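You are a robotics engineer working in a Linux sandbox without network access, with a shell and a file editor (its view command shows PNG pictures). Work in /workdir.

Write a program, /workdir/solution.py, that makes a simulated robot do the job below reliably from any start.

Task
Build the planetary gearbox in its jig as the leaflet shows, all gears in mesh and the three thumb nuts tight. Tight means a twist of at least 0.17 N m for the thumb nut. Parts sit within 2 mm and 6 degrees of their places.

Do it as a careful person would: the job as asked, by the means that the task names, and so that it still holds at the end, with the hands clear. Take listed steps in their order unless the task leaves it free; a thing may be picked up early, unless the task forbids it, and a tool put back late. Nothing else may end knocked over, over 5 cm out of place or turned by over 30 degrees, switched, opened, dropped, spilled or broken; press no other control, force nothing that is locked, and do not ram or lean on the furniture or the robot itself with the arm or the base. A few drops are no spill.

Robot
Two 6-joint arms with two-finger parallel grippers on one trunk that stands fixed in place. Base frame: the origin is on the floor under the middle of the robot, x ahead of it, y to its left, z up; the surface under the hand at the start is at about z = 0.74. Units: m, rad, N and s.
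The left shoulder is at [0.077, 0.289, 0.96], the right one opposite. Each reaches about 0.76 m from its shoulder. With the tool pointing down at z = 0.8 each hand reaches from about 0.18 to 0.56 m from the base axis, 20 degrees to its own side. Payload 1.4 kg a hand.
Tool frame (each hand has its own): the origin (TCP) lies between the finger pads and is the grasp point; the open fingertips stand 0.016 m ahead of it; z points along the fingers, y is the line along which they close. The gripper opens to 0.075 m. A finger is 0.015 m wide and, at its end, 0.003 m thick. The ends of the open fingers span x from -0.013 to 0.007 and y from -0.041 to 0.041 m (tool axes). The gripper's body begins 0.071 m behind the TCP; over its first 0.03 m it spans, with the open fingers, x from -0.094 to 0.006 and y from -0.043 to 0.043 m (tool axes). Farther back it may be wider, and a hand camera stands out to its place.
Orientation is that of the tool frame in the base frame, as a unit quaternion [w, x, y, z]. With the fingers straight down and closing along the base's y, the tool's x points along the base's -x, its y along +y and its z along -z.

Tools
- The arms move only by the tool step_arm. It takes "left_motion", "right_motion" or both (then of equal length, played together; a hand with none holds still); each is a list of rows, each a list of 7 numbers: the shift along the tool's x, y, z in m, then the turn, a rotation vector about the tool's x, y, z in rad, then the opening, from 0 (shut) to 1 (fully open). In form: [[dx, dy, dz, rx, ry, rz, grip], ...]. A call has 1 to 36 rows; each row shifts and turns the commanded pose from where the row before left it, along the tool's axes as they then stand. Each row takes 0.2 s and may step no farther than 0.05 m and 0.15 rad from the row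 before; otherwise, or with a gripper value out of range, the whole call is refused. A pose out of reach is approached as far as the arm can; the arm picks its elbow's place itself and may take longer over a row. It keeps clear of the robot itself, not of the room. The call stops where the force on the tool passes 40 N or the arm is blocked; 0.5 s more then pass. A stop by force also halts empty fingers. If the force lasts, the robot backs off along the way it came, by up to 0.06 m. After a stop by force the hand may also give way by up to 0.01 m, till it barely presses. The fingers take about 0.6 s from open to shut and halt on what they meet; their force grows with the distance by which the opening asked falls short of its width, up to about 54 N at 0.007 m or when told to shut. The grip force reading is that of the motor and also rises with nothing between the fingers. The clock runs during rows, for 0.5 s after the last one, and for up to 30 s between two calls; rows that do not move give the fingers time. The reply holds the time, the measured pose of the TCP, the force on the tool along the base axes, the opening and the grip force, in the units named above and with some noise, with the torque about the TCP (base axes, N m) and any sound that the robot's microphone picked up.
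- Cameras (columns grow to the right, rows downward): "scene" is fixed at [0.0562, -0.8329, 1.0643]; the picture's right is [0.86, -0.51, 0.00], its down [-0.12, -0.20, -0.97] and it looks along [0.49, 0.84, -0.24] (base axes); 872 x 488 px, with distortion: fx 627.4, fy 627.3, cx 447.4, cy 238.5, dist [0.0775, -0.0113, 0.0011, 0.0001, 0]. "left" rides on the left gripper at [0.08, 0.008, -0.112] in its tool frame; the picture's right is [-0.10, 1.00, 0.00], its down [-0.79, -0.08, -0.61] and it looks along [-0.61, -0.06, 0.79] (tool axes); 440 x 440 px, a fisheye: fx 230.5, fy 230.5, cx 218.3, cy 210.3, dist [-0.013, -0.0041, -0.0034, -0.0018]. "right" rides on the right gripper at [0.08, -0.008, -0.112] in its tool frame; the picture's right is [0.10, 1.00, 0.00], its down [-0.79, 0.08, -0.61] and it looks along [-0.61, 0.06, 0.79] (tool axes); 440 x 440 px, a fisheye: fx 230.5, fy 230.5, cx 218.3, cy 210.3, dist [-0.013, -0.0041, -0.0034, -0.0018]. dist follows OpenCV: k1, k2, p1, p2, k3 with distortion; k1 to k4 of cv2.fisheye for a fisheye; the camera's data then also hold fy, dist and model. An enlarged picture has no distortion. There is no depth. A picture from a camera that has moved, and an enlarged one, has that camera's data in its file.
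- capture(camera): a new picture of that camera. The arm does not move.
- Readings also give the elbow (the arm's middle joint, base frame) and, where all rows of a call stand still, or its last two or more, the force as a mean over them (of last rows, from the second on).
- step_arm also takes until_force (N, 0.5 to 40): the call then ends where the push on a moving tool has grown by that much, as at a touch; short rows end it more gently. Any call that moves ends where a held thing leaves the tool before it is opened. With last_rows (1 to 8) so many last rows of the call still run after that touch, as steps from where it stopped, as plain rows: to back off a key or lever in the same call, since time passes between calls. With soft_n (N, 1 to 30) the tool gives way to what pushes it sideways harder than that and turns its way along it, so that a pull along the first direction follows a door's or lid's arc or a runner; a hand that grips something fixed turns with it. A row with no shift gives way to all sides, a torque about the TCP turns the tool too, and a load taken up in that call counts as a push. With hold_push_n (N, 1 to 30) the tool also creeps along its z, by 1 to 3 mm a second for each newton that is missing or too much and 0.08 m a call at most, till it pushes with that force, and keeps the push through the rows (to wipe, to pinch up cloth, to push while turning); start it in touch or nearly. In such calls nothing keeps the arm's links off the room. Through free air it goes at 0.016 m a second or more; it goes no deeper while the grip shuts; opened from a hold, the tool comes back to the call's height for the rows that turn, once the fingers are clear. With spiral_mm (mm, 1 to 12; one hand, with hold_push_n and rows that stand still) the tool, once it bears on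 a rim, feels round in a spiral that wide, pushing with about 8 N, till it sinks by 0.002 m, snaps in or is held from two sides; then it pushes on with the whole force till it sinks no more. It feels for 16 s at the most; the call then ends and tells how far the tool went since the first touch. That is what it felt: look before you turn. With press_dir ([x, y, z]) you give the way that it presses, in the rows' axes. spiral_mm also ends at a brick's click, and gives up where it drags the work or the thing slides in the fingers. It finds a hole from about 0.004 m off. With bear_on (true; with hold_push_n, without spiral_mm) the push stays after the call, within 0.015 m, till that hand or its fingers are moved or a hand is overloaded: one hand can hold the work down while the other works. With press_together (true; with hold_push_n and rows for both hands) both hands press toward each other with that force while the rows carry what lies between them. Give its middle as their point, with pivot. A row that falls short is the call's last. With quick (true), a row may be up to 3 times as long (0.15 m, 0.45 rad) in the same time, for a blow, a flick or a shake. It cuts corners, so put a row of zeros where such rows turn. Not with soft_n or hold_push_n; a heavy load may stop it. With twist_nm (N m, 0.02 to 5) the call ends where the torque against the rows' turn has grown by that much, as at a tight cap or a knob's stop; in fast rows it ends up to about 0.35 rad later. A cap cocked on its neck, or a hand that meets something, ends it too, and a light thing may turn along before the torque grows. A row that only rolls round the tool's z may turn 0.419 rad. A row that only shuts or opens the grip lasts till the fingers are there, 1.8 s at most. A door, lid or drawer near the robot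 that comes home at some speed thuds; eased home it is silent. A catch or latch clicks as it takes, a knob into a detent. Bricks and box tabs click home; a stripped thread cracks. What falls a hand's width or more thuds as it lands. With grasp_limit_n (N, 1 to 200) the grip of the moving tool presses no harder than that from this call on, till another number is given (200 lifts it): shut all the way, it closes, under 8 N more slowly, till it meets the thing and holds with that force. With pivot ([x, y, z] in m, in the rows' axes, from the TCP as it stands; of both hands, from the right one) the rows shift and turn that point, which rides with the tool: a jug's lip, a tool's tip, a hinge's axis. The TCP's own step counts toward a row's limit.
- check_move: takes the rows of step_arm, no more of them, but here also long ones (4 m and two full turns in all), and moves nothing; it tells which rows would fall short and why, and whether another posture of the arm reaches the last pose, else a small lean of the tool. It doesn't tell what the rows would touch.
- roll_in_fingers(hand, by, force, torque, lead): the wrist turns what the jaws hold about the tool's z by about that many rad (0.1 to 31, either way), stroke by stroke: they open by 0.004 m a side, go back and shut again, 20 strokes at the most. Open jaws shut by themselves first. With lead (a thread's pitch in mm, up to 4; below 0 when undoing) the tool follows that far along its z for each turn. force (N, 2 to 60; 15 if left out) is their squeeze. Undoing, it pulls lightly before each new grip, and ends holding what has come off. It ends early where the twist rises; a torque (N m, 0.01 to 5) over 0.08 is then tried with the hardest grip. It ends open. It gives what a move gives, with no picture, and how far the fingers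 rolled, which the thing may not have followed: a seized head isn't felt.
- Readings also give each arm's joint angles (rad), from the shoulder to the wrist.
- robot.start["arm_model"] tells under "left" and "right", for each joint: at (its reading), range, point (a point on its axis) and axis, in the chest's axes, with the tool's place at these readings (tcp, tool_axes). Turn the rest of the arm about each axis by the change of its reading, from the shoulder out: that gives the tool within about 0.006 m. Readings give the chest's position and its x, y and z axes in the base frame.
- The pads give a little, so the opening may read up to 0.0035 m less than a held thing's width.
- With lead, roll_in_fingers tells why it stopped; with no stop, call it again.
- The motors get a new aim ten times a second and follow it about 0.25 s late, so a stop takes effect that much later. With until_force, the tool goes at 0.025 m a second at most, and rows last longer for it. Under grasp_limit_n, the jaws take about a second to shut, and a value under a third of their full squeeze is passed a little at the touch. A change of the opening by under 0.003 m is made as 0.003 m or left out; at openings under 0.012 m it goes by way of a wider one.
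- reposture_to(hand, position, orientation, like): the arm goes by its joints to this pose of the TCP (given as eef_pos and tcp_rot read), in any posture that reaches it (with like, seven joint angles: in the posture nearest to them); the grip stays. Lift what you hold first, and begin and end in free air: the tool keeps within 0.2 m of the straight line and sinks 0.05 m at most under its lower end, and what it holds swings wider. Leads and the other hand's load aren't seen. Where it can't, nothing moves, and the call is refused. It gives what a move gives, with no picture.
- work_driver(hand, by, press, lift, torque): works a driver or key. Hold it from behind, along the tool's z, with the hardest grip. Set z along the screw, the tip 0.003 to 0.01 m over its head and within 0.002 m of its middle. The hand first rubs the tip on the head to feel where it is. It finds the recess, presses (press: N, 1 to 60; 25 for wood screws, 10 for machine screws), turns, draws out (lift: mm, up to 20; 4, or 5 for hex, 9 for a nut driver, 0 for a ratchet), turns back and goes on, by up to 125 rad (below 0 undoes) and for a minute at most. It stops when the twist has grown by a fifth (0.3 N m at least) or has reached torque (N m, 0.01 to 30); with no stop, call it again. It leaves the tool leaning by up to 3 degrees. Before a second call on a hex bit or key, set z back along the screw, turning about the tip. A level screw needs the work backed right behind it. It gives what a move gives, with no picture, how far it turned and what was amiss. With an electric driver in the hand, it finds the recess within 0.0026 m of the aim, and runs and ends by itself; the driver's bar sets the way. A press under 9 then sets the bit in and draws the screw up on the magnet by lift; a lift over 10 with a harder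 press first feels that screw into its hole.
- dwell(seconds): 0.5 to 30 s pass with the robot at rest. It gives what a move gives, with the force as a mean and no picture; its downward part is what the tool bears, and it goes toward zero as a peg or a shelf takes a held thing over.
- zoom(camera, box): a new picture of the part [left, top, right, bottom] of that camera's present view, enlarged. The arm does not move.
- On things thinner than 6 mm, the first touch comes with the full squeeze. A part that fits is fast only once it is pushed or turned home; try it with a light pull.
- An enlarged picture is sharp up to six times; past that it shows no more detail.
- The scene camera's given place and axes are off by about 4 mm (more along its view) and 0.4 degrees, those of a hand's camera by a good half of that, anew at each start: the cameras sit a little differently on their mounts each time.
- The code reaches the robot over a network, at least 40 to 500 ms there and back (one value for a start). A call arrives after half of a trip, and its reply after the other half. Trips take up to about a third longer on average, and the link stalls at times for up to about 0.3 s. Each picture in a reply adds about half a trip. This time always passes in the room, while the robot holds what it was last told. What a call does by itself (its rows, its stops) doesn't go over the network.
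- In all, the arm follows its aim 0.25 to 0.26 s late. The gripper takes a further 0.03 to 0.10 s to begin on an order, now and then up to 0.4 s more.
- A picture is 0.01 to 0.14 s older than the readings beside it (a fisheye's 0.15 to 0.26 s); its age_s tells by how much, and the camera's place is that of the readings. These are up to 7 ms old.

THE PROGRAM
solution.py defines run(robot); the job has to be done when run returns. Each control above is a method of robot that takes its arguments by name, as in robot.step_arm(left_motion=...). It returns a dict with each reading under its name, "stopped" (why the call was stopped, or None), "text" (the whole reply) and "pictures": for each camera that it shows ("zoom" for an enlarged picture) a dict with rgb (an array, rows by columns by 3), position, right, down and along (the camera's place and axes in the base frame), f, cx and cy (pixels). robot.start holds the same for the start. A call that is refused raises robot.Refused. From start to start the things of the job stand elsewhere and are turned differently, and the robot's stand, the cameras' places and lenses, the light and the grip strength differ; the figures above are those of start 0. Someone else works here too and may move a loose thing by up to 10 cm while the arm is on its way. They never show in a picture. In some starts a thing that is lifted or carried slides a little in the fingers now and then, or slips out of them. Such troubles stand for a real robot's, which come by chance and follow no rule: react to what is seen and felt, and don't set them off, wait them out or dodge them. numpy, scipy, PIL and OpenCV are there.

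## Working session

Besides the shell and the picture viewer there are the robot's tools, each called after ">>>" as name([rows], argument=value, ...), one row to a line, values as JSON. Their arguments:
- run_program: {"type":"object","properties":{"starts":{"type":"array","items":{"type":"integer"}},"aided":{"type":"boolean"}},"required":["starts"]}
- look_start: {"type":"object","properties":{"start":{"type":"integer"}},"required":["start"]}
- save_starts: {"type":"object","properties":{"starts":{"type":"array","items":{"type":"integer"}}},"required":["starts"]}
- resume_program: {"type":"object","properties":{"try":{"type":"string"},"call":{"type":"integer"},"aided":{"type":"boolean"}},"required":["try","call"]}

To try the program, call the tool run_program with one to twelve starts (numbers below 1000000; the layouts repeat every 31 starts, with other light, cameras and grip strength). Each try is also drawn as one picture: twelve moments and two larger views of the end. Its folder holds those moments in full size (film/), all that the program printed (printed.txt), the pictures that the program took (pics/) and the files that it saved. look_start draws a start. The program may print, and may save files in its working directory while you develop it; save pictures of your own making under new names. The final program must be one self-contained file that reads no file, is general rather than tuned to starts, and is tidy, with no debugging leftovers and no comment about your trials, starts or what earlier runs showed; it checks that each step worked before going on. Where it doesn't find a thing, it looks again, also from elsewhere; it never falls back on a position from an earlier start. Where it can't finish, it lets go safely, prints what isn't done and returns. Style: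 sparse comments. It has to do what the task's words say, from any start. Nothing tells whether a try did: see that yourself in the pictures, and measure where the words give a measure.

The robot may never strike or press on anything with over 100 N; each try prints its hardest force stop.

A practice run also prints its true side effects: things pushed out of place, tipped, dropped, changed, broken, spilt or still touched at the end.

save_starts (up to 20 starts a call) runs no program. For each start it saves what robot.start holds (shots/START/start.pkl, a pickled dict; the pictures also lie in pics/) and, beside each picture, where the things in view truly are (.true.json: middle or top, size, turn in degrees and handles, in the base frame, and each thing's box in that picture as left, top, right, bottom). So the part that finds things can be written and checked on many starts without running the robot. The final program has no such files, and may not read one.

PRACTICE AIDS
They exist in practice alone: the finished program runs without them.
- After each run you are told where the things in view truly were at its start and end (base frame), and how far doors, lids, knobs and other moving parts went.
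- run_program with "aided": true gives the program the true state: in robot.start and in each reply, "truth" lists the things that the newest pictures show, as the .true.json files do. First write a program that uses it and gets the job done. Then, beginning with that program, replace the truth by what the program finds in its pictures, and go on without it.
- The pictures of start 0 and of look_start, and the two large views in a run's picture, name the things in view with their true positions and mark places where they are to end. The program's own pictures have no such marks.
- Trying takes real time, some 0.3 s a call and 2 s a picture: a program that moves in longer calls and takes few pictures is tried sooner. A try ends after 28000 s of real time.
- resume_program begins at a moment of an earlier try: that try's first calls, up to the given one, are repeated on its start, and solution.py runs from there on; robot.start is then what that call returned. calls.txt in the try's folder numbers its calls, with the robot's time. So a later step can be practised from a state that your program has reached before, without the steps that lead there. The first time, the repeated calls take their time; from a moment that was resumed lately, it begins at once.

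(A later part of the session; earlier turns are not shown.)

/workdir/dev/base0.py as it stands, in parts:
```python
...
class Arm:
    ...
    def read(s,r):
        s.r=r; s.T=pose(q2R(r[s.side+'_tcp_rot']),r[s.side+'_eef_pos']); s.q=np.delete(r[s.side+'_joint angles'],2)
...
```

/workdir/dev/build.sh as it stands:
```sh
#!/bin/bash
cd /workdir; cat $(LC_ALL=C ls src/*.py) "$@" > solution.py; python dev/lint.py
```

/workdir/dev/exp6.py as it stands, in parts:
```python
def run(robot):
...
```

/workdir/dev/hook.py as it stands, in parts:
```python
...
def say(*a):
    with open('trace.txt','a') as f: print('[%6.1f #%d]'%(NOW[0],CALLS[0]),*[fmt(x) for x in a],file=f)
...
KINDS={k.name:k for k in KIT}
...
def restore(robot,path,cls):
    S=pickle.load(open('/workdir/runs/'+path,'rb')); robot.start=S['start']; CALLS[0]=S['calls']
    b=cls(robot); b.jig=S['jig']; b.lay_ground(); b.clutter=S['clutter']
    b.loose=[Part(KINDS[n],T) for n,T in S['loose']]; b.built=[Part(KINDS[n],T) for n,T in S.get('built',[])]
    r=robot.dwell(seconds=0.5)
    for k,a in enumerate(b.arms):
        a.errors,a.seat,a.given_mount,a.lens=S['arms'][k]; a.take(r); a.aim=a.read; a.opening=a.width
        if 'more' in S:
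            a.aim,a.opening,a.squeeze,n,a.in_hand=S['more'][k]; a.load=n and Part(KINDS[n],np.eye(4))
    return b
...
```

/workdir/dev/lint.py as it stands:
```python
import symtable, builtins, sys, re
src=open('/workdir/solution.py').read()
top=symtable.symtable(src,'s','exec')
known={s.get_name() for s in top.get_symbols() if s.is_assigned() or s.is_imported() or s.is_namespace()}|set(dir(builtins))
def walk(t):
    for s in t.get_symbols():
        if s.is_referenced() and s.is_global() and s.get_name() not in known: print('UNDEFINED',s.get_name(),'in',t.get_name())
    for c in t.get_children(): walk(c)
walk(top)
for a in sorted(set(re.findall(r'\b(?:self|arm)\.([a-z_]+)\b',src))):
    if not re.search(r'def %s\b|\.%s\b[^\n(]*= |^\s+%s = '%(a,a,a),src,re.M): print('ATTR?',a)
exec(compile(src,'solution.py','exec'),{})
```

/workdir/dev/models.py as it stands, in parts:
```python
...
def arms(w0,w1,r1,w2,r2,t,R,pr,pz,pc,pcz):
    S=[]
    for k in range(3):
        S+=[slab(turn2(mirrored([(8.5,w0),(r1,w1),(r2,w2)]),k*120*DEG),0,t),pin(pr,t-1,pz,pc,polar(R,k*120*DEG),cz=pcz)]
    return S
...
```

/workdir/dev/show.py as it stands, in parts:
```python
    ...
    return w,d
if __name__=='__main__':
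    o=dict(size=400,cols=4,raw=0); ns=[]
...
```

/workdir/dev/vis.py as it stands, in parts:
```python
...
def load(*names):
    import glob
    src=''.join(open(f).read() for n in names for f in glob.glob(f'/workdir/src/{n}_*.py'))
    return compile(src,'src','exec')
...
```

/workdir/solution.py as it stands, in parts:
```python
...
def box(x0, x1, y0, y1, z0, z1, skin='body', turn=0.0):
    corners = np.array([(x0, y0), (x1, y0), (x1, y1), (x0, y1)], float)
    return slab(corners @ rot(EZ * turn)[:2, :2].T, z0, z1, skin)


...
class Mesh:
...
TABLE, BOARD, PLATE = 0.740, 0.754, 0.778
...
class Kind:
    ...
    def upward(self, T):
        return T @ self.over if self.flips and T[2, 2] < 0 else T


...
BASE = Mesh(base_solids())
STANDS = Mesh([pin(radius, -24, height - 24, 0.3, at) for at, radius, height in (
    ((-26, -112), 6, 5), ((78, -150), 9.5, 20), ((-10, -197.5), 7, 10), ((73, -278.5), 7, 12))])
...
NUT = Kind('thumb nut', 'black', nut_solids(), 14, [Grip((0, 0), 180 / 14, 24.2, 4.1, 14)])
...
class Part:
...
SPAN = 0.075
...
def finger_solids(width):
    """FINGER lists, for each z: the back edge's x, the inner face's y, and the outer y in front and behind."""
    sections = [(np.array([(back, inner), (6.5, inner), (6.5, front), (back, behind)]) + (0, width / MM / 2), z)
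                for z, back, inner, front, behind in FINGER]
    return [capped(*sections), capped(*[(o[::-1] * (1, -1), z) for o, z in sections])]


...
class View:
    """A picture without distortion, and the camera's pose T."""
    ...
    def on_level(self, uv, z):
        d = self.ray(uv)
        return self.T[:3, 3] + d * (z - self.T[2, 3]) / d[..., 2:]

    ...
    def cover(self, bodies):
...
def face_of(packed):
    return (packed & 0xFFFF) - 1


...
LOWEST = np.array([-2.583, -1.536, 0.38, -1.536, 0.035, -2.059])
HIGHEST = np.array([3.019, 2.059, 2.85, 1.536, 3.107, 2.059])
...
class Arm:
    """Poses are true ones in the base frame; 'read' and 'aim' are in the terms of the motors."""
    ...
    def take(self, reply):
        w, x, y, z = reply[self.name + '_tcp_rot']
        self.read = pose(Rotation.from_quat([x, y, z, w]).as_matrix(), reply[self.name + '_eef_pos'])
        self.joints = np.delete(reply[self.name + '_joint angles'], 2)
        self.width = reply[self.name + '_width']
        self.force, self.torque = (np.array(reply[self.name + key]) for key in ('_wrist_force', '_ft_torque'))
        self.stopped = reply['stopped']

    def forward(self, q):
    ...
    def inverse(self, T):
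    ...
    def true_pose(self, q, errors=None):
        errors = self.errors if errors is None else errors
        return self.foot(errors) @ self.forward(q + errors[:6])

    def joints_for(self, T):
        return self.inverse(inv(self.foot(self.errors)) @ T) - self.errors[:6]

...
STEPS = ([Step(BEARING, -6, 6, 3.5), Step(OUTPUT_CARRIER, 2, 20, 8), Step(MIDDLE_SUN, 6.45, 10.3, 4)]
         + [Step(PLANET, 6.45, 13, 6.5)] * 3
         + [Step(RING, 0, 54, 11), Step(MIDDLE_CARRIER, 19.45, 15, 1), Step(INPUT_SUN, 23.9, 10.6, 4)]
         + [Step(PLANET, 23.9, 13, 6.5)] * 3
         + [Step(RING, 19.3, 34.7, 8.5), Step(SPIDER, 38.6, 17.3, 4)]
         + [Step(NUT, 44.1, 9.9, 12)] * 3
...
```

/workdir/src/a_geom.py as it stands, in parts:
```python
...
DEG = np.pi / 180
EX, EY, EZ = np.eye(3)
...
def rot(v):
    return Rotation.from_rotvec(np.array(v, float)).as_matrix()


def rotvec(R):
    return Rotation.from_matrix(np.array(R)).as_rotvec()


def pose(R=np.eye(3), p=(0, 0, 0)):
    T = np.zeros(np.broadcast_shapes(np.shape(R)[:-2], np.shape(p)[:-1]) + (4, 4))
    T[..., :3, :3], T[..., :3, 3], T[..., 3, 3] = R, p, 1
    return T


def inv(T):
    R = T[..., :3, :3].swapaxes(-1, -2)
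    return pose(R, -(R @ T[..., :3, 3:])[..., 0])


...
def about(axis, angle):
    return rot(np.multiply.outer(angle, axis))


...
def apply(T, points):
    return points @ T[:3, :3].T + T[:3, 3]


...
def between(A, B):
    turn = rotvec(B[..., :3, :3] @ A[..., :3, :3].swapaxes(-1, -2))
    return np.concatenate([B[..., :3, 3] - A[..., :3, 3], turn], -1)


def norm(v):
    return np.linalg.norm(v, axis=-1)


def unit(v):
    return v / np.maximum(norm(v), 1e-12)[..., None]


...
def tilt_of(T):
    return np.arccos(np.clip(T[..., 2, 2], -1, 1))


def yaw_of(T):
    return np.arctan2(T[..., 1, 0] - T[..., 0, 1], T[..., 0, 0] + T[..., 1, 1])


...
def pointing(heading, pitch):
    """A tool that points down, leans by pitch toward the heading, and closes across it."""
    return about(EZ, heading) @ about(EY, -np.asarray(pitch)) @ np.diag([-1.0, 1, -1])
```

```bash
cd /workdir && python - <<'E'
p='/workdir/src/a_geom.py'; s=open(p).read()
s=s.replace("return Rotation.from_rotvec(np.array(v, float)).as_matrix()","return Rotation.from_rotvec(np.array(v, float).reshape(-1, 3)).as_matrix().reshape(np.shape(v) + (3,))")
s=s.replace("return Rotation.from_matrix(np.array(R)).as_rotvec()","return Rotation.from_matrix(np.array(R).reshape(-1, 3, 3)).as_rotvec().reshape(np.shape(R)[:-1])")
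open(p,'w').write(s)
E
cat > dev/mock.py <<'E'
# python dev/mock.py runs/.../state.pkl : runs solution.py against a kinematic stand-in
import sys, os, pickle, time
src=open('/workdir/solution.py').read(); exec(compile(src,'/workdir/solution.py','exec'))
COL=dict(blue=(50,90,200),green=(70,190,70),yellow=(235,195,40),orange=(245,130,30),white=(245,245,240),red=(215,45,45),teal=(50,190,175),black=(45,42,40),purple=(140,70,200))
class Mock:
    class Refused(Exception): pass
    def __init__(s,path):
        S=pickle.load(open(path,'rb')); s.start=S['start']; s.t=0.0; s.jig=S['jig']
        s.parts=[Part(KINDS[n],T) for n,T in S['loose']]+[Part(KINDS[n],s.jig@T) for n,T in S.get('built',[])]
        s.arms={}
        for k,n in enumerate(('left','right')):
            a=Arm(s,n); a.errors,a.seat,a.given_mount,a.lens=S['arms'][k]; a.held=None
            if 'more' in S: a.aim=S['more'][k][0]
            else: a.aim=a.forward(a.joints_for(pose(pointing(0,0),(0.27,-0.44*a.side,1.0))))
            s.arms[n]=a
        s.ground=Mesh([box(-135,135,-350,350,-38,-24)]); s.n=0
    def reply(s):
        r=dict(time=s.t,stopped=None,text='',pictures={})
        for n,a in s.arms.items():
            q=a.inverse(a.aim); x,y,z,w=Rotation.from_matrix(a.aim[:3,:3]).as_quat()
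            r.update({n+'_tcp_rot':[w,x,y,z],n+'_eef_pos':list(a.aim[:3,3]),n+'_joint angles':list(np.insert(q,2,0)),n+'_width':a.width,n+'_wrist_force':[0,0,0],n+'_ft_torque':[0,0,0],n+'_gripper_force':0})
        return r
    def tool(s,a): return a.true_pose(a.inverse(a.aim))
    def dwell(s,seconds): s.t+=seconds; return s.reply()
    def step_arm(s,left_motion=None,right_motion=None,**k):
        for n,rows in (('left',left_motion),('right',right_motion)):
            if rows is None: continue
            a=s.arms[n]; assert 1<=len(rows)<=36
            for r in rows:
                r=np.array(r); assert norm(r[:3])<=0.05 and norm(r[3:6])<=0.15+1e-9 and 0<=r[6]<=1,r
                a.aim=a.aim@pose(rot(r[3:6]),r[:3]); s.t+=0.2; T=s.tool(a); want=r[6]*SPAN
                q=a.inverse(a.aim)
                if norm(between(a.forward(q),a.aim)[:3])>0.003 or min((q-LOWEST).min(),(HIGHEST-q).min())<-0.06: say('MOCK out of reach',q)
                if a.held and want>a.width+0.001: s.drop(a.held); a.held=None
                if not a.held:
                    for p in s.parts if want<a.width-0.001 else ():
                        P=apply(inv(T)@p.T,p.kind.cloud); P=P[(P[:,2]<0.016)&(P[:,2]>0.004)&(P[:,0]<0.0065)&(P[:,0]>-0.006)&(abs(P[:,1])<a.width/2)]
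                        if len(P)>5 and np.ptp(P[:,1])>want: a.held=p; a.rel=inv(T)@p.T; want=np.ptp(P[:,1])-0.001; break
                    a.width=want
                if a.held: a.held.T=T@a.rel
        s.t+=0.5; return s.reply()
    def drop(s,p):
        J=inv(s.jig)@p.T
        if norm(J[:2,3])<0.06:
            hs=[st.height for st in STEPS if st.kind is p.kind]; h=max([x for x in hs if x<J[2,3]+0.004] or [hs[0]])
            if p.kind is NUT: h=J[2,3]
            p.T=s.jig@pose(about(EZ,yaw_of(p.kind.upward(J))),(*J[:2,3],h))
        elif tilt_of(p.kind.upward(p.T))<42*DEG: p.T=pose(about(EZ,yaw_of(p.kind.upward(p.T))),(*p.T[:2,3],BOARD-p.kind.bottom))
    def zoom(s,camera,box):
        a=s.arms[camera]; L=a.lens; l,t,r,b=box; assert 0<=l<r<=440 and 0<=t<b<=440
        d=np.array([(l,(t+b)/2),(r,(t+b)/2),((l+r)/2,t),((l+r)/2,b)])-(L['cx'],L['cy']); X=unit(d)*np.tan(norm(d)/L['f'])[:,None]
        lo,hi=X.min(0),X.max(0); f=440/(hi-lo).max(); c=220-(lo+hi)/2*f; T=s.tool(a)
        v=View(np.zeros((440,440,3),np.uint8),f,*c,T@a.mount); im=np.full((440,440,3),150.0); best=np.zeros((440,440),np.int64)
        B=[(s.ground,s.jig,(215,180,120)),(BASE,s.jig,(190,188,185)),(STANDS,s.jig,(50,48,45)),(Mesh(finger_solids(a.width)),T,(30,30,30))]+[(p.mesh,p.T,COL[p.kind.colour]) for p in s.parts]
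        for mesh,M,col in B:
            if mesh is s.ground:
                P=apply(inv(s.jig),v.on_level(np.dstack(np.meshgrid(np.arange(440),np.arange(440))),BOARD)); im[(abs(P[...,0])<0.135)&(abs(P[...,1])<0.35)]=col; continue
            k=v.cover([(mesh,M)]); m=k>best
            if m.any():
                best[m]=k[m]; C=np.where((mesh.skins=='steel')[:,None],(120,120,125),np.where((mesh.skins=='brass')[:,None],(200,160,60),col))
                im[m]=(C*(0.62+0.38*(mesh.normals@M[:3,:3].T@unit(np.array([0.35,0.2,1]))))[:,None])[face_of(k[m])]
        C=a.aim@a.given_mount; s.t+=0.2
        rgb=(cv2.GaussianBlur(im,(0,0),0.8)+np.random.randn(440,440,3)*2).clip(0,255).astype(np.uint8)
        return dict(pictures=dict(zoom=dict(rgb=rgb,f=f,cx=c[0],cy=c[1],position=C[:3,3],right=C[:3,0],down=C[:3,1],along=C[:3,2])))
if __name__=='__main__':
    path=os.path.abspath(sys.argv[1]); d='/workdir/mock/'+(sys.argv[2] if len(sys.argv)>2 else 'a'); os.system(f'rm -rf {d}; mkdir -p {d}'); os.chdir(d)
    os.environ['MOCK_STATE']=path[len('/workdir/runs/'):]
    m=Mock(path); run(m); print('done',m.t,time.process_time())
E
dev/build.sh dev/hook.py dev/exp6.py; OMP_NUM_THREADS=1 python dev/mock.py runs/012_start19/state.pkl 2>&1 | tail -20; grep -v " h " mock/a/trace.txt | cut -c1-170 | head -60
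```

```text
ATTR? reply
done 112.3000000000007 17.646039961
[   0.5 #96] PLAN bearing right 4.43 lean 19 w 28.00 cpu 0.14
[   4.2 #98] identify v1 bearing OK edge 0.64 col 1.00 merit 0.95 tilt 2 [-25.0 -110.9 -21.2] low 752.4
[  10.8 #103] held v2 bearing edge 0.68 width 26.9 change(tool axes) [-0.4 0.0 0.8 0.1 0.0 0.1] mid [2.5 0.0 16.5]
[  16.7 #107] held v3 bearing edge 0.69 width 26.9 change(tool axes) [0.0 0.0 -0.0 -0.1 0.0 -0.2] mid [2.6 0.0 16.5]
[  16.7 #108] jig v4 edge 0.79 n 532 change [-0.0 -0.0 0.0 0.0 -0.0 -0.0]
[  16.7 #109] goal [0.0 0.0 -6.0 0.0 0.0 -15.0] drop 2.64 q [0.4 0.9 1.2 0.6 1.5 -0.1]
[  19.0 #110] off [0.0 0.0 0.0 0.0 -0.0 0.0]
[  19.0 #110] settle True [0.0 0.0 0.0 0.0 -0.0 0.0]
[  19.0 #111] held v6 bearing edge 0.68 width 26.9 change(tool axes) [0.1 -0.0 -0.1 0.1 0.1 0.3] mid [2.7 0.0 16.4]
[  19.0 #112] jig v7 edge 0.80 n 503 change [0.0 0.0 0.0 0.0 -0.0 0.0]
[  21.5 #116] held v8 bearing edge 0.58 width 26.9 change(tool axes) [-0.0 0.0 0.1 -0.1 -0.1 -0.4] mid [2.6 0.0 16.4]
[  21.5 #117] jig v9 edge 0.85 n 481 change [0.0 0.0 -0.0 0.0 -0.0 -0.0]
[  24.7 #120] jig v10 edge 0.85 n 524 change [-0.0 0.0 0.0 0.0 0.0 0.0]
[  24.7 #121] PLACED v11 0.66 [0.0 0.0 -0.2 -0.1 0.0 -9.6]
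[  24.7 #121] CHECKPOINT 0 121
[  24.7 #121] PLAN output carrier right 4.01 lean 28 w 12.00 cpu 0.31
[  30.6 #125] identify v12 output carrier OK edge 0.80 col 0.98 merit 1.11 tilt 0 [109.9 -167.5 0.8] low 753.5
[  37.2 #130] held v13 output carrier edge 0.71 width 14.8 change(tool axes) [-0.0 0.0 0.1 -0.0 0.0 -0.0] mid [-14.6 0.0 18.4]
[  43.3 #134] held v14 output carrier edge 0.71 width 14.8 change(tool axes) [-0.0 0.0 0.1 0.0 -0.0 0.0] mid [-14.7 0.0 18.5]
[  43.3 #135] jig v15 edge 0.83 n 537 change [-0.0 -0.0 -0.0 -0.0 -0.0 -0.0]
[  43.3 #136] goal [0.0 0.0 2.0 0.0 0.0 -50.0] drop 0.06 q [0.5 0.7 1.5 0.4 1.7 0.3]
[  45.6 #137] off [0.0 0.0 0.0 -0.0 -0.0 0.0]
[  45.6 #137] settle True [0.0 0.0 0.0 -0.0 -0.0 0.0]
[  45.6 #138] held v17 output carrier edge 0.71 width 14.8 change(tool axes) [0.0 0.0 -0.0 -0.0 0.0 0.0] mid [-14.6 0.0 18.5]
[  45.6 #139] jig v18 edge 0.84 n 533 change [0.0 -0.0 -0.0 -0.0 -0.0 0.0]
[  51.6 #148] held v19 output carrier edge 0.68 width 14.8 change(tool axes) [-0.0 -0.0 0.0 -0.0 -0.0 -0.0] mid [-14.7 0.0 18.5]
[  51.6 #149] jig v20 edge 0.84 n 487 change [0.0 -0.0 -0.0 -0.0 0.0 -0.0]
[  54.8 #152] jig v21 edge 0.84 n 576 change [-0.0 0.0 0.0 0.0 -0.0 0.0]
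[  54.8 #153] PLACED v22 0.83 [0.0 -0.0 -0.0 0.0 0.0 -0.0]
[  54.8 #153] CHECKPOINT 1 153
[  54.8 #153] PLAN middle sun right 3.39 lean 21 w 26.50 cpu 0.17
[  60.5 #157] identify v23 middle sun OK edge 0.62 col 0.98 merit 0.92 tilt 1 [-104.6 -25.9 -14.4] low 754.3
[  67.1 #162] held v24 middle sun edge 0.60 width 25.5 change(tool axes) [0.0 -0.0 -0.1 0.0 0.0 -0.0] mid [2.9 0.0 15.6]
[  73.0 #166] held v25 middle sun edge 0.59 width 25.5 change(tool axes) [0.0 0.0 -0.0 -0.0 0.0 -0.0] mid [2.9 0.0 15.6]
[  73.0 #167] jig v26 edge 0.82 n 489 change [-0.0 0.0 0.0 -0.0 0.0 0.0]
[  73.0 #168] refit output carrier 0.82 [0.1 0.0 1.9 0.0 0.0 -50.0]
[  73.0 #168] goal [0.0 0.0 6.5 0.0 0.0 39.9] drop 1.04 q [0.4 0.9 1.1 0.7 1.6 0.0]
[  75.3 #169] off [-0.0 -0.0 0.0 0.0 -0.0 0.0]
[  75.3 #169] settle True [-0.0 -0.0 0.0 0.0 -0.0 0.0]
[  75.3 #170] held v28 middle sun edge 0.59 width 25.5 change(tool axes) [0.0 -0.0 -0.0 0.0 -0.0 0.0] mid [3.0 -0.0 15.6]
[  75.3 #171] jig v29 edge 0.83 n 491 change [0.0 -0.0 -0.0 0.0 0.0 -0.0]
[  79.2 #177] held v30 middle sun edge 0.59 width 25.5 change(tool axes) [-0.0 0.0 0.0 0.0 0.0 0.0] mid [3.0 -0.0 15.6]
[  79.2 #178] jig v31 edge 0.83 n 484 change [-0.0 -0.0 0.0 -0.0 -0.0 0.0]
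[  82.4 #181] jig v32 edge 0.82 n 507 change [0.0 0.0 -0.0 -0.0 -0.0 0.0]
[  82.4 #182] PLACED v33 0.61 [-0.0 -0.0 -0.0 0.0 0.1 -0.0]
[  82.4 #182] CHECKPOINT 2 182
[  82.4 #182] PLAN planet right 2.16 lean 14 w 26.50 cpu 0.34
[  88.7 #186] identify v34 planet OK edge 0.63 col 0.73 merit 0.88 tilt 0 [-104.6 126.0 -17.7] low 754.3
[  95.3 #191] held v35 planet edge 0.59 width 25.3 change(tool axes) [0.1 -0.0 -0.1 0.0 0.0 0.0] mid [0.8 -0.0 13.2]
[ 101.8 #195] held v36 planet edge 0.59 width 25.3 change(tool axes) [-0.0 0.0 0.0 -0.0 -0.0 -0.0] mid [0.8 -0.0 13.2]
[ 101.8 #196] jig v37 edge 0.83 n 580 change [-0.0 0.0 0.0 0.0 -0.0 -0.0]
[ 101.8 #197] refit output carrier 0.81 [0.1 -0.0 1.9 0.0 -0.0 -50.0]
[ 101.8 #197] refit middle sun 0.69 [0.0 -0.0 6.4 0.0 0.2 40.2]
[ 101.8 #197] goal [-23.6 -4.2 6.5 -0.0 -0.0 -95.3] drop 0.00 q [0.4 0.9 1.1 0.9 1.6 0.3]
[ 104.1 #198] off [-0.0 0.0 0.0 -0.0 -0.0 -0.0]
[ 104.1 #198] settle True [-0.0 0.0 0.0 -0.0 -0.0 -0.0]
[ 104.1 #199] held v39 planet edge 0.56 width 25.3 change(tool axes) [0.0 -0.0 -0.0 0.0 -0.0 0.0] mid [0.8 -0.0 13.2]
[ 104.1 #200] jig v40 edge 0.84 n 545 change [0.0 -0.0 -0.0 0.0 -0.0 -0.0]
[ 108.7 #207] held v41 planet edge 0.57 width 25.3 change(tool axes) [0.0 0.0 -0.0 -0.0 -0.0 -0.0] mid [0.8 -0.0 13.1]
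[ 108.7 #208] jig v42 edge 0.83 n 502 change [-0.0 0.0 -0.0 0.0 0.0 0.0]
```

```bash
cd /workdir && ls && wc -l src/*.py dev/*.py && cat src/a_geom.py src/b_mesh.py src/c_parts.py
```

```text
dev
mock
pics
runs
shots
solution.py
src
start0
   109 src/a_geom.py
    96 src/b_mesh.py
   149 src/c_parts.py
   223 src/d_view.py
   119 src/dd_find.py
   198 src/e_arm.py
   102 src/f_space.py
   156 src/g_bench.py
    98 src/h_scout.py
    88 src/i_handle.py
    83 src/j_build.py
    78 dev/base0.py
    36 dev/calib.py
     7 dev/data.py
    22 dev/exp1.py
    44 dev/exp2.py
    45 dev/exp3.py
    34 dev/exp4.py
     8 dev/exp5.py
    28 dev/exp6.py
    84 dev/hook.py
    12 dev/lint.py
    68 dev/mock.py
    58 dev/models.py
    18 dev/mont.py
    24 dev/show.py
    19 dev/t1.py
    10 dev/t10.py
    41 dev/t11.py
    10 dev/t12.py
    26 dev/t13.py
    24 dev/t14.py
     6 dev/t15.py
    10 dev/t16.py
     5 dev/t17.py
    20 dev/t18.py
    16 dev/t19.py
    29 dev/t2.py
    12 dev/t20.py
    24 dev/t21.py
    22 dev/t22.py
    29 dev/t23.py
    20 dev/t24.py
    24 dev/t25.py
     6 dev/t26.py
    38 dev/t3.py
    23 dev/t4.py
    38 dev/t5.py
     6 dev/t6.py
    11 dev/t7.py
    14 dev/t8.py
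     8 dev/t9.py
    14 dev/truth.py
    15 dev/vis.py
  2507 total
"""Builds the two-stage planetary gearbox in its jig, guided by the hand cameras."""
import itertools

import cv2
import numpy as np
from scipy.spatial.transform import Rotation

MM = 1e-3
DEG = np.pi / 180
EX, EY, EZ = np.eye(3)


class Trouble(Exception):
    """A step did not work out."""


# ---------------------------------------------------------------- rigid motions

def rot(v):
    return Rotation.from_rotvec(np.array(v, float).reshape(-1, 3)).as_matrix().reshape(np.shape(v) + (3,))


def rotvec(R):
    return Rotation.from_matrix(np.array(R).reshape(-1, 3, 3)).as_rotvec().reshape(np.shape(R)[:-1])


def pose(R=np.eye(3), p=(0, 0, 0)):
    T = np.zeros(np.broadcast_shapes(np.shape(R)[:-2], np.shape(p)[:-1]) + (4, 4))
    T[..., :3, :3], T[..., :3, 3], T[..., 3, 3] = R, p, 1
    return T


def inv(T):
    R = T[..., :3, :3].swapaxes(-1, -2)
    return pose(R, -(R @ T[..., :3, 3:])[..., 0])


def shift(x=0.0, y=0.0, z=0.0):
    return pose(p=(x, y, z))


def about(axis, angle):
    return rot(np.multiply.outer(angle, axis))


def spin(angle):
    return pose(about(EZ, angle))


def raised(T, height):
    return shift(z=height) @ T


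def apply(T, points):
    return points @ T[:3, :3].T + T[:3, 3]


def moved(T, step):
    """T shifted by step[:3] and turned about its own origin by step[3:], in the outer axes."""
    return pose(rot(step[..., 3:]) @ T[..., :3, :3], T[..., :3, 3] + step[..., :3])


def between(A, B):
    turn = rotvec(B[..., :3, :3] @ A[..., :3, :3].swapaxes(-1, -2))
    return np.concatenate([B[..., :3, 3] - A[..., :3, 3], turn], -1)


def norm(v):
    return np.linalg.norm(v, axis=-1)


def unit(v):
    return v / np.maximum(norm(v), 1e-12)[..., None]


def wrap(angle, period=2 * np.pi):
    return (angle + period / 2) % period - period / 2


def tilt_of(T):
    return np.arccos(np.clip(T[..., 2, 2], -1, 1))


def yaw_of(T):
    return np.arctan2(T[..., 1, 0] - T[..., 0, 1], T[..., 0, 0] + T[..., 1, 1])


def aligning(a, b):
    """The least rotation that takes direction a to b."""
    axis = np.cross(a, b)
    angle = np.arctan2(norm(axis), np.dot(a, b))
    if norm(axis) < 1e-9:
        axis = np.cross(a, EX if abs(a[0]) < 0.9 else EY)
    return rot(unit(axis) * angle)


def polar(radius, angle):
    return np.stack([radius * np.cos(angle), radius * np.sin(angle)], -1)


def leeway(shift_mm, tilt_deg, turn_deg, rise_mm=None):
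    """How far a pose may be off, per axis."""
    rise_mm = shift_mm if rise_mm is None else rise_mm
    return np.array([shift_mm * MM, shift_mm * MM, rise_mm * MM, tilt_deg * DEG, tilt_deg * DEG, turn_deg * DEG])


def pointing(heading, pitch):
    """A tool that points down, leans by pitch toward the heading, and closes across it."""
    return about(EZ, heading) @ about(EY, -np.asarray(pitch)) @ np.diag([-1.0, 1, -1])


# ---------------------------------------------------------------- meshes (sizes in mm)

def circle(radius, n=24, at=(0, 0), phase=0.0):
    return polar(radius, phase + np.arange(n) * 2 * np.pi / n) + at


def polygon(apothem, sides, n, at=(0, 0), phase=0.0):
    """A regular polygon given by n points, with a flat facing the phase."""
    angle = np.arange(n) * 2 * np.pi / n
    return polar(apothem / np.cos(wrap(angle, 2 * np.pi / sides)), angle + phase) + at


def mirrored(half, turn=0.0):
    half = np.array(half, float)
    return np.vstack([half * (1, -1), half[::-1]]) @ rot(EZ * turn)[:2, :2].T


def solid(*rings, skin='body'):
    """A closed surface through (outline, z) rings: up the outside, down the inside."""
    return np.array([np.c_[o, np.full(len(o), z)] for o, z in rings]) * MM, skin


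def capped(*rings, skin='body'):
    first, last = [(o * 0 + o.mean(0), z) for o, z in (rings[0], rings[-1])]
    return solid(first, *rings, last, skin=skin)


def turned(profile, at=(0, 0), skin='body', n=24):
    return solid(*[(circle(r, n, at), z) for r, z in profile], skin=skin)


def slab(outline, z0, z1, skin='body'):
    return capped((outline, z0), (outline, z1), skin=skin)


def box(x0, x1, y0, y1, z0, z1, skin='body', turn=0.0):
    corners = np.array([(x0, y0), (x1, y0), (x1, y1), (x0, y1)], float)
    return slab(corners @ rot(EZ * turn)[:2, :2].T, z0, z1, skin)


def pin(radius, z0, z1, chamfer, at=(0, 0), skin='steel'):
    return turned([(0, z0), (radius, z0), (radius, z1 - chamfer), (radius - chamfer, z1), (0, z1)], at, skin)


def holed(outer, hole, chamfer, height):
    middle = outer.mean(0)
    mouth = middle + (hole - middle) * (1 + chamfer / np.linalg.norm(hole - middle, axis=1).min())
    return solid((mouth, 0), (outer, 0), (outer, height), (mouth, height), (hole, height - chamfer), (hole, chamfer))


def ragged(counts):
    """For groups of the given sizes: each member's group and its place in it."""
    group = np.repeat(np.arange(len(counts)), counts)
    return group, np.arange(len(group)) - np.repeat(np.cumsum(counts) - counts, counts)


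class Mesh:
    def __init__(self, solids):
        points, quads, edges, sides, skins, rounded = [], [], [], [], [], []
        for rings, skin in solids:
            r, n = rings.shape[:2]
            i = np.arange(r * n).reshape(r, n)
            after, above = np.roll(i, -1, 1), np.roll(i, -1, 0)
            base = sum(map(len, points))
            points.append(rings.reshape(-1, 3))
            quads.append(base + np.stack([i, after, np.roll(after, -1, 0), above], -1).reshape(-1, 4))
            edges += [base + np.stack([i, other], -1).reshape(-1, 2) for other in (after, above)]
            sides += [base + np.stack([i, np.roll(i, 1, axis)], -1).reshape(-1, 2) for axis in (0, 1)]
            skins += [skin] * (r * n)
            rounded += [False] * (r * n) + [n > 10] * (r * n)
        self.points, self.quads, self.skins = np.vstack(points), np.vstack(quads), np.array(skins)
        corners = self.points[self.quads]
        area = np.cross(corners[:, 2] - corners[:, 0], corners[:, 3] - corners[:, 1]) / 2
        real = np.linalg.norm(area, axis=1) > 1e-11
        self.normals, self.middles = unit(area) * real[:, None], corners.mean(1)
        edges, sides = np.vstack(edges), np.vstack(sides)
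        bend = np.einsum('ij,ij->i', self.normals[sides[:, 0]], self.normals[sides[:, 1]])
        length = np.linalg.norm(self.points[edges[:, 0]] - self.points[edges[:, 1]], axis=1)
        keep = (length > 1e-5) & (bend < 0.9999) & real[sides].all(1)
        self.edges, self.sides = edges[keep], sides[keep]
        self.sharp = (bend < np.where(rounded, 0.55, 0.85))[keep]
        self.middle = self.points.mean(0)
        self.radius = np.linalg.norm(self.points - self.middle, axis=1).max()

    def surface(self, spacing):
        """Points all over the surface, one to each cube of that size."""
        a, b, c, d = self.points[self.quads].transpose(1, 0, 2)
        across, along = (np.ceil(np.maximum(np.linalg.norm(p, axis=1), np.linalg.norm(q, axis=1)) / spacing * 1.3).astype(int) + 1
                         for p, q in ((b - a, c - d), (d - a, c - b)))
        k, place = ragged(across * along)
        u = (place % across[k] / np.maximum(across[k] - 1, 1))[:, None]
        v = (place // across[k] / np.maximum(along[k] - 1, 1))[:, None]
        points = (a[k] * (1 - u) + b[k] * u) * (1 - v) + (d[k] * (1 - u) + c[k] * u) * v
        return points[np.unique(np.round(points / spacing) @ (1, 1e4, 1e8), return_index=True)[1]]


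# ---------------------------------------------------------------- the kit

TABLE, BOARD, PLATE = 0.740, 0.754, 0.778
THIRDS = np.arange(3) * 120 * DEG
STUD_CIRCLE, PIN_CIRCLE = 52, 24
STUD_TOP = 54 * MM


def teeth(full, end, count, height, chamfer):
    turns = np.arange(count) * 2 * np.pi / count
    return [capped((mirrored(end, a), 0), (mirrored(full, a), chamfer), (mirrored(full, a), height - chamfer),
                   (mirrored(end, a), height)) for a in turns]


def gear(height):
    full = [(8.8, 1.38), (10.75, 1.6), (11.96, 1.36), (13.6, 0.47)]
    end = [(8.8, 0.8), (10.25, 0.58), (11.26, 0.43), (12.53, 0.24)]
    return teeth(full, end, 12, height, 1.2) + [holed(circle(9.54), polygon(3.11, 12, 24), 0.7, height)]


def hexagon(apothem, z0, z1, chamfer):
    outline = circle(apothem / np.cos(30 * DEG), 6, phase=30 * DEG)
    return capped((outline, z0), (outline, z1 - chamfer), (outline * (1 - chamfer / apothem), z1))


def carrier_arms():
    return [s for a in THIRDS for s in (slab(mirrored([(8.5, 6), (27.5, 6), (30.5, 3)], a), 0, 4.45),
                                        pin(3, 3, 16.2, 1.15, polar(PIN_CIRCLE, a)))]


def eyes(height):
    return [s for a in THIRDS for s in (
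        holed(circle(8, 16, polar(STUD_CIRCLE, a), a), polygon(3.3, 8, 16, polar(STUD_CIRCLE, a), a), 0.85, height),
        box(42, 47, -5.6, 5.6, 0, height, turn=a))]


def ring_solids(height=19.3):
    outer, root = (circle(r, 36, phase=5 * DEG) for r in (44.6, 38.45))
    return (teeth([(34.36, 0.72), (39, 2.07)], [(35.5, 0.2), (39, 1.2)], 36, height, 1.45) + eyes(height)
            + [solid((root, 0), (outer, 0), (outer, height), (root, height))])


def nut_solids():
    knob, core = circle(1, 84) * (11.8 + 0.6 * np.cos(np.arange(84) * np.pi / 3))[:, None], circle(4.1, 84)
    return [solid((core, 4.1), (knob, 4.1), (knob, 14), (core, 14)),
            turned([(4.1, 0), (7.5, 0), (7.5, 5), (4.1, 5)]),
            turned([(3.9, -0.05), (4.2, -0.05), (4.2, 14.05), (3.9, 14.05), (3.15, 13.3), (3.15, 0.7)], skin='brass')]


def base_solids():
    square = circle(1, 48)
    square *= 62 / np.abs(square).max(1, keepdims=True)
    bore = [(circle(r, 48), z) for r, z in ((14.7, 0), (14.15, -0.6), (14.15, -6), (7.8, -6), (7.8, -23.7))]
    blocks = [box(*xy, -23.7, -15.3, turn=k * 90 * DEG) for k in range(4)
              for xy in ((62.3, 70.2, 48.4, 70.2), (48.4, 62.8, 62.3, 70.2))]
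    studs = [pin(2.8, 0, STUD_TOP / MM, 1, polar(STUD_CIRCLE, a)) for a in THIRDS]
    return [solid((square, -23.7), (square, 0), *bore)] + blocks + studs


class Grip:
    """Where two pads can hold a part: the middle, the closing line, the width and the heights they touch."""

    def __init__(self, at, angle, width, low, high, cost=0.0):
        self.at, self.angle, self.cost = np.array(at) * MM, angle * DEG, cost
        self.width, self.low, self.high = width * MM, low * MM, high * MM


class Kind:
    def __init__(self, name, colour, solids, order, grips, flips=False):
        self.name, self.colour, self.mesh, self.order, self.grips = name, colour, Mesh(solids), order, grips
        self.bottom, self.top = self.mesh.points[:, 2].min(), self.mesh.points[:, 2].max()
        self.turns = spin(2 * np.pi * np.arange(order) / order)
        self.flips, self.over = flips, pose(rot(EX * np.pi), EZ * self.top)
        self.symmetries = np.concatenate([self.turns, self.turns @ self.over]) if flips else self.turns
        self.cloud = self.mesh.surface(1 * MM)
        self.grasps = self.aspects = None

    def upward(self, T):
        return T @ self.over if self.flips and T[2, 2] < 0 else T


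def across(at, angle, *sizes, **cost):
    return [Grip(at, angle + half, *sizes, **cost) for half in (0, 180)]


def carrier_grips():
    return (across((9.25, 0), 0, 42.5, 0, 4.45) + across((6, 10.4), -30, 47.6, 4.45, 15, cost=0.5)
            + across((17, 0), 90, 12, 0, 4.45, cost=0.5))


BASE = Mesh(base_solids())
STANDS = Mesh([pin(radius, -24, height - 24, 0.3, at) for at, radius, height in (
    ((-26, -112), 6, 5), ((78, -150), 9.5, 20), ((-10, -197.5), 7, 10), ((73, -278.5), 7, 12))])
BEARING = Kind('bearing', 'blue', [
    turned([(12.5, 0), (13.5, 0), (14, 0.5), (14, 7.5), (13.5, 8), (12.5, 8)], skin='steel', n=36),
    turned([(6.7, 0), (8.4, 0), (8.4, 8), (6.7, 8), (6.05, 7.35), (6.05, 0.65)], skin='steel', n=36),
    turned([(8.2, 0.2), (12.7, 0.2), (12.7, 7.8), (8.2, 7.8)], n=36)], 24, [Grip((0, 0), 0, 28, 0, 8)], flips=True)
OUTPUT_CARRIER = Kind('output carrier', 'green', carrier_arms() + [
    slab(circle(12, 20), 0, 4.45), pin(2.5, 3, 14.75, 1.1),
    turned([(0, -20), (4.9, -20), (5.9, -19), (5.9, 1), (0, 1)])], 3, carrier_grips())
MIDDLE_SUN = Kind('middle sun', 'yellow', gear(13) + [hexagon(6, 9, 18, 0.8), pin(2.5, 17, 28, 1)], 6,
                  [Grip((0, 0), a, 26.5, 0, 13) for a in (15, 45)])
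PLANET = Kind('planet', 'orange', gear(12), 12, [Grip((0, 0), 15, 26.5, 0, 12)], flips=True)
RING = Kind('ring', 'blue', ring_solids(), 3,
            [g for a in range(20, 101, 10) for g in across(polar(39.5, a * DEG), a, 10.2, 0, 19.3)], flips=True)
MIDDLE_CARRIER = Kind('middle carrier', 'white', carrier_arms() + [holed(circle(12), polygon(6.17, 6, 24), 0.8, 4.45)], 3,
                      carrier_grips())
INPUT_SUN = Kind('input sun', 'red', gear(13) + [pin(6.05, 9, 21.4, 0.3, skin='body'), hexagon(5, 20, 32, 1)], 6,
                 [Grip((0, 0), a, 26.5, 0, 13) for a in (15, 45)] + [Grip((0, 0), 0, 10, 21.4, 31, cost=1.0)])
SPIDER = Kind('spider', 'teal', eyes(5.5) + [holed(circle(14.6), polygon(6.3, 12, 24), 0.9, 5.5)]
              + [box(10, 44.5, -7, 7, 0, 5.5, turn=a) for a in THIRDS], 3,
              [g for r in (22, 27, 33) for g in across((r, 0), 90, 14, 0, 5.5, cost=r / 30)], flips=True)
NUT = Kind('thumb nut', 'black', nut_solids(), 14, [Grip((0, 0), 180 / 14, 24.2, 4.1, 14)])
CRANK = Kind('crank', 'purple', [
    holed(circle(10.5, phase=30 * DEG), polygon(5.2, 6, 24, phase=30 * DEG), 0.8, 10),
    slab(mirrored([(8, 6.5), (32.1, 6.5), (36.1, 3.1)]), 0, 6.4), pin(6.27, 5, 29, 1.8, (29, 0), 'body')], 1,
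    across((0, 0), 90, 21, 0, 10) + across((16, 0), 90, 13, 0, 6.4, cost=0.5)
    + [g for a in range(0, 180, 20) for g in across((29, 0), a, 12.5, 8, 27, cost=1.5)])
KIT = {BEARING: 1, OUTPUT_CARRIER: 1, MIDDLE_SUN: 1, PLANET: 6, RING: 2, MIDDLE_CARRIER: 1, INPUT_SUN: 1,
       SPIDER: 1, NUT: 3, CRANK: 1}


class Part:
    def __init__(self, kind, T):
        self.kind, self.mesh, self.T = kind, kind.mesh, T

    @property
    def middle(self):
        return apply(self.T, self.mesh.middle)


# ---------------------------------------------------------------- the hand's shape, in tool axes

SPAN = 0.075
FINGER = [(-58, -90, 4.2, 27.8, 20), (-40, -60, 3.2, 20.3, 14), (-27, -45, 2.4, 14.8, 8),
          (-9.3, -29.6, 1.4, 7.4, 5), (6, -14.5, 0.55, 4.6, 3.5), (16, -3.2, 0, 2.9, 2.9)]


def finger_solids(width):
    """FINGER lists, for each z: the back edge's x, the inner face's y, and the outer y in front and behind."""
    sections = [(np.array([(back, inner), (6.5, inner), (6.5, front), (back, behind)]) + (0, width / MM / 2), z)
                for z, back, inner, front, behind in FINGER]
    return [capped(*sections), capped(*[(o[::-1] * (1, -1), z) for o, z in sections])]


PALM = Mesh([box(-98, 9, -66, 66, -84, -57), pin(40, -215, -80, 1, (-44, 0))])
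CAMERA_POD = Mesh([box(66, 102, -24, 24, -136, -96)])
```

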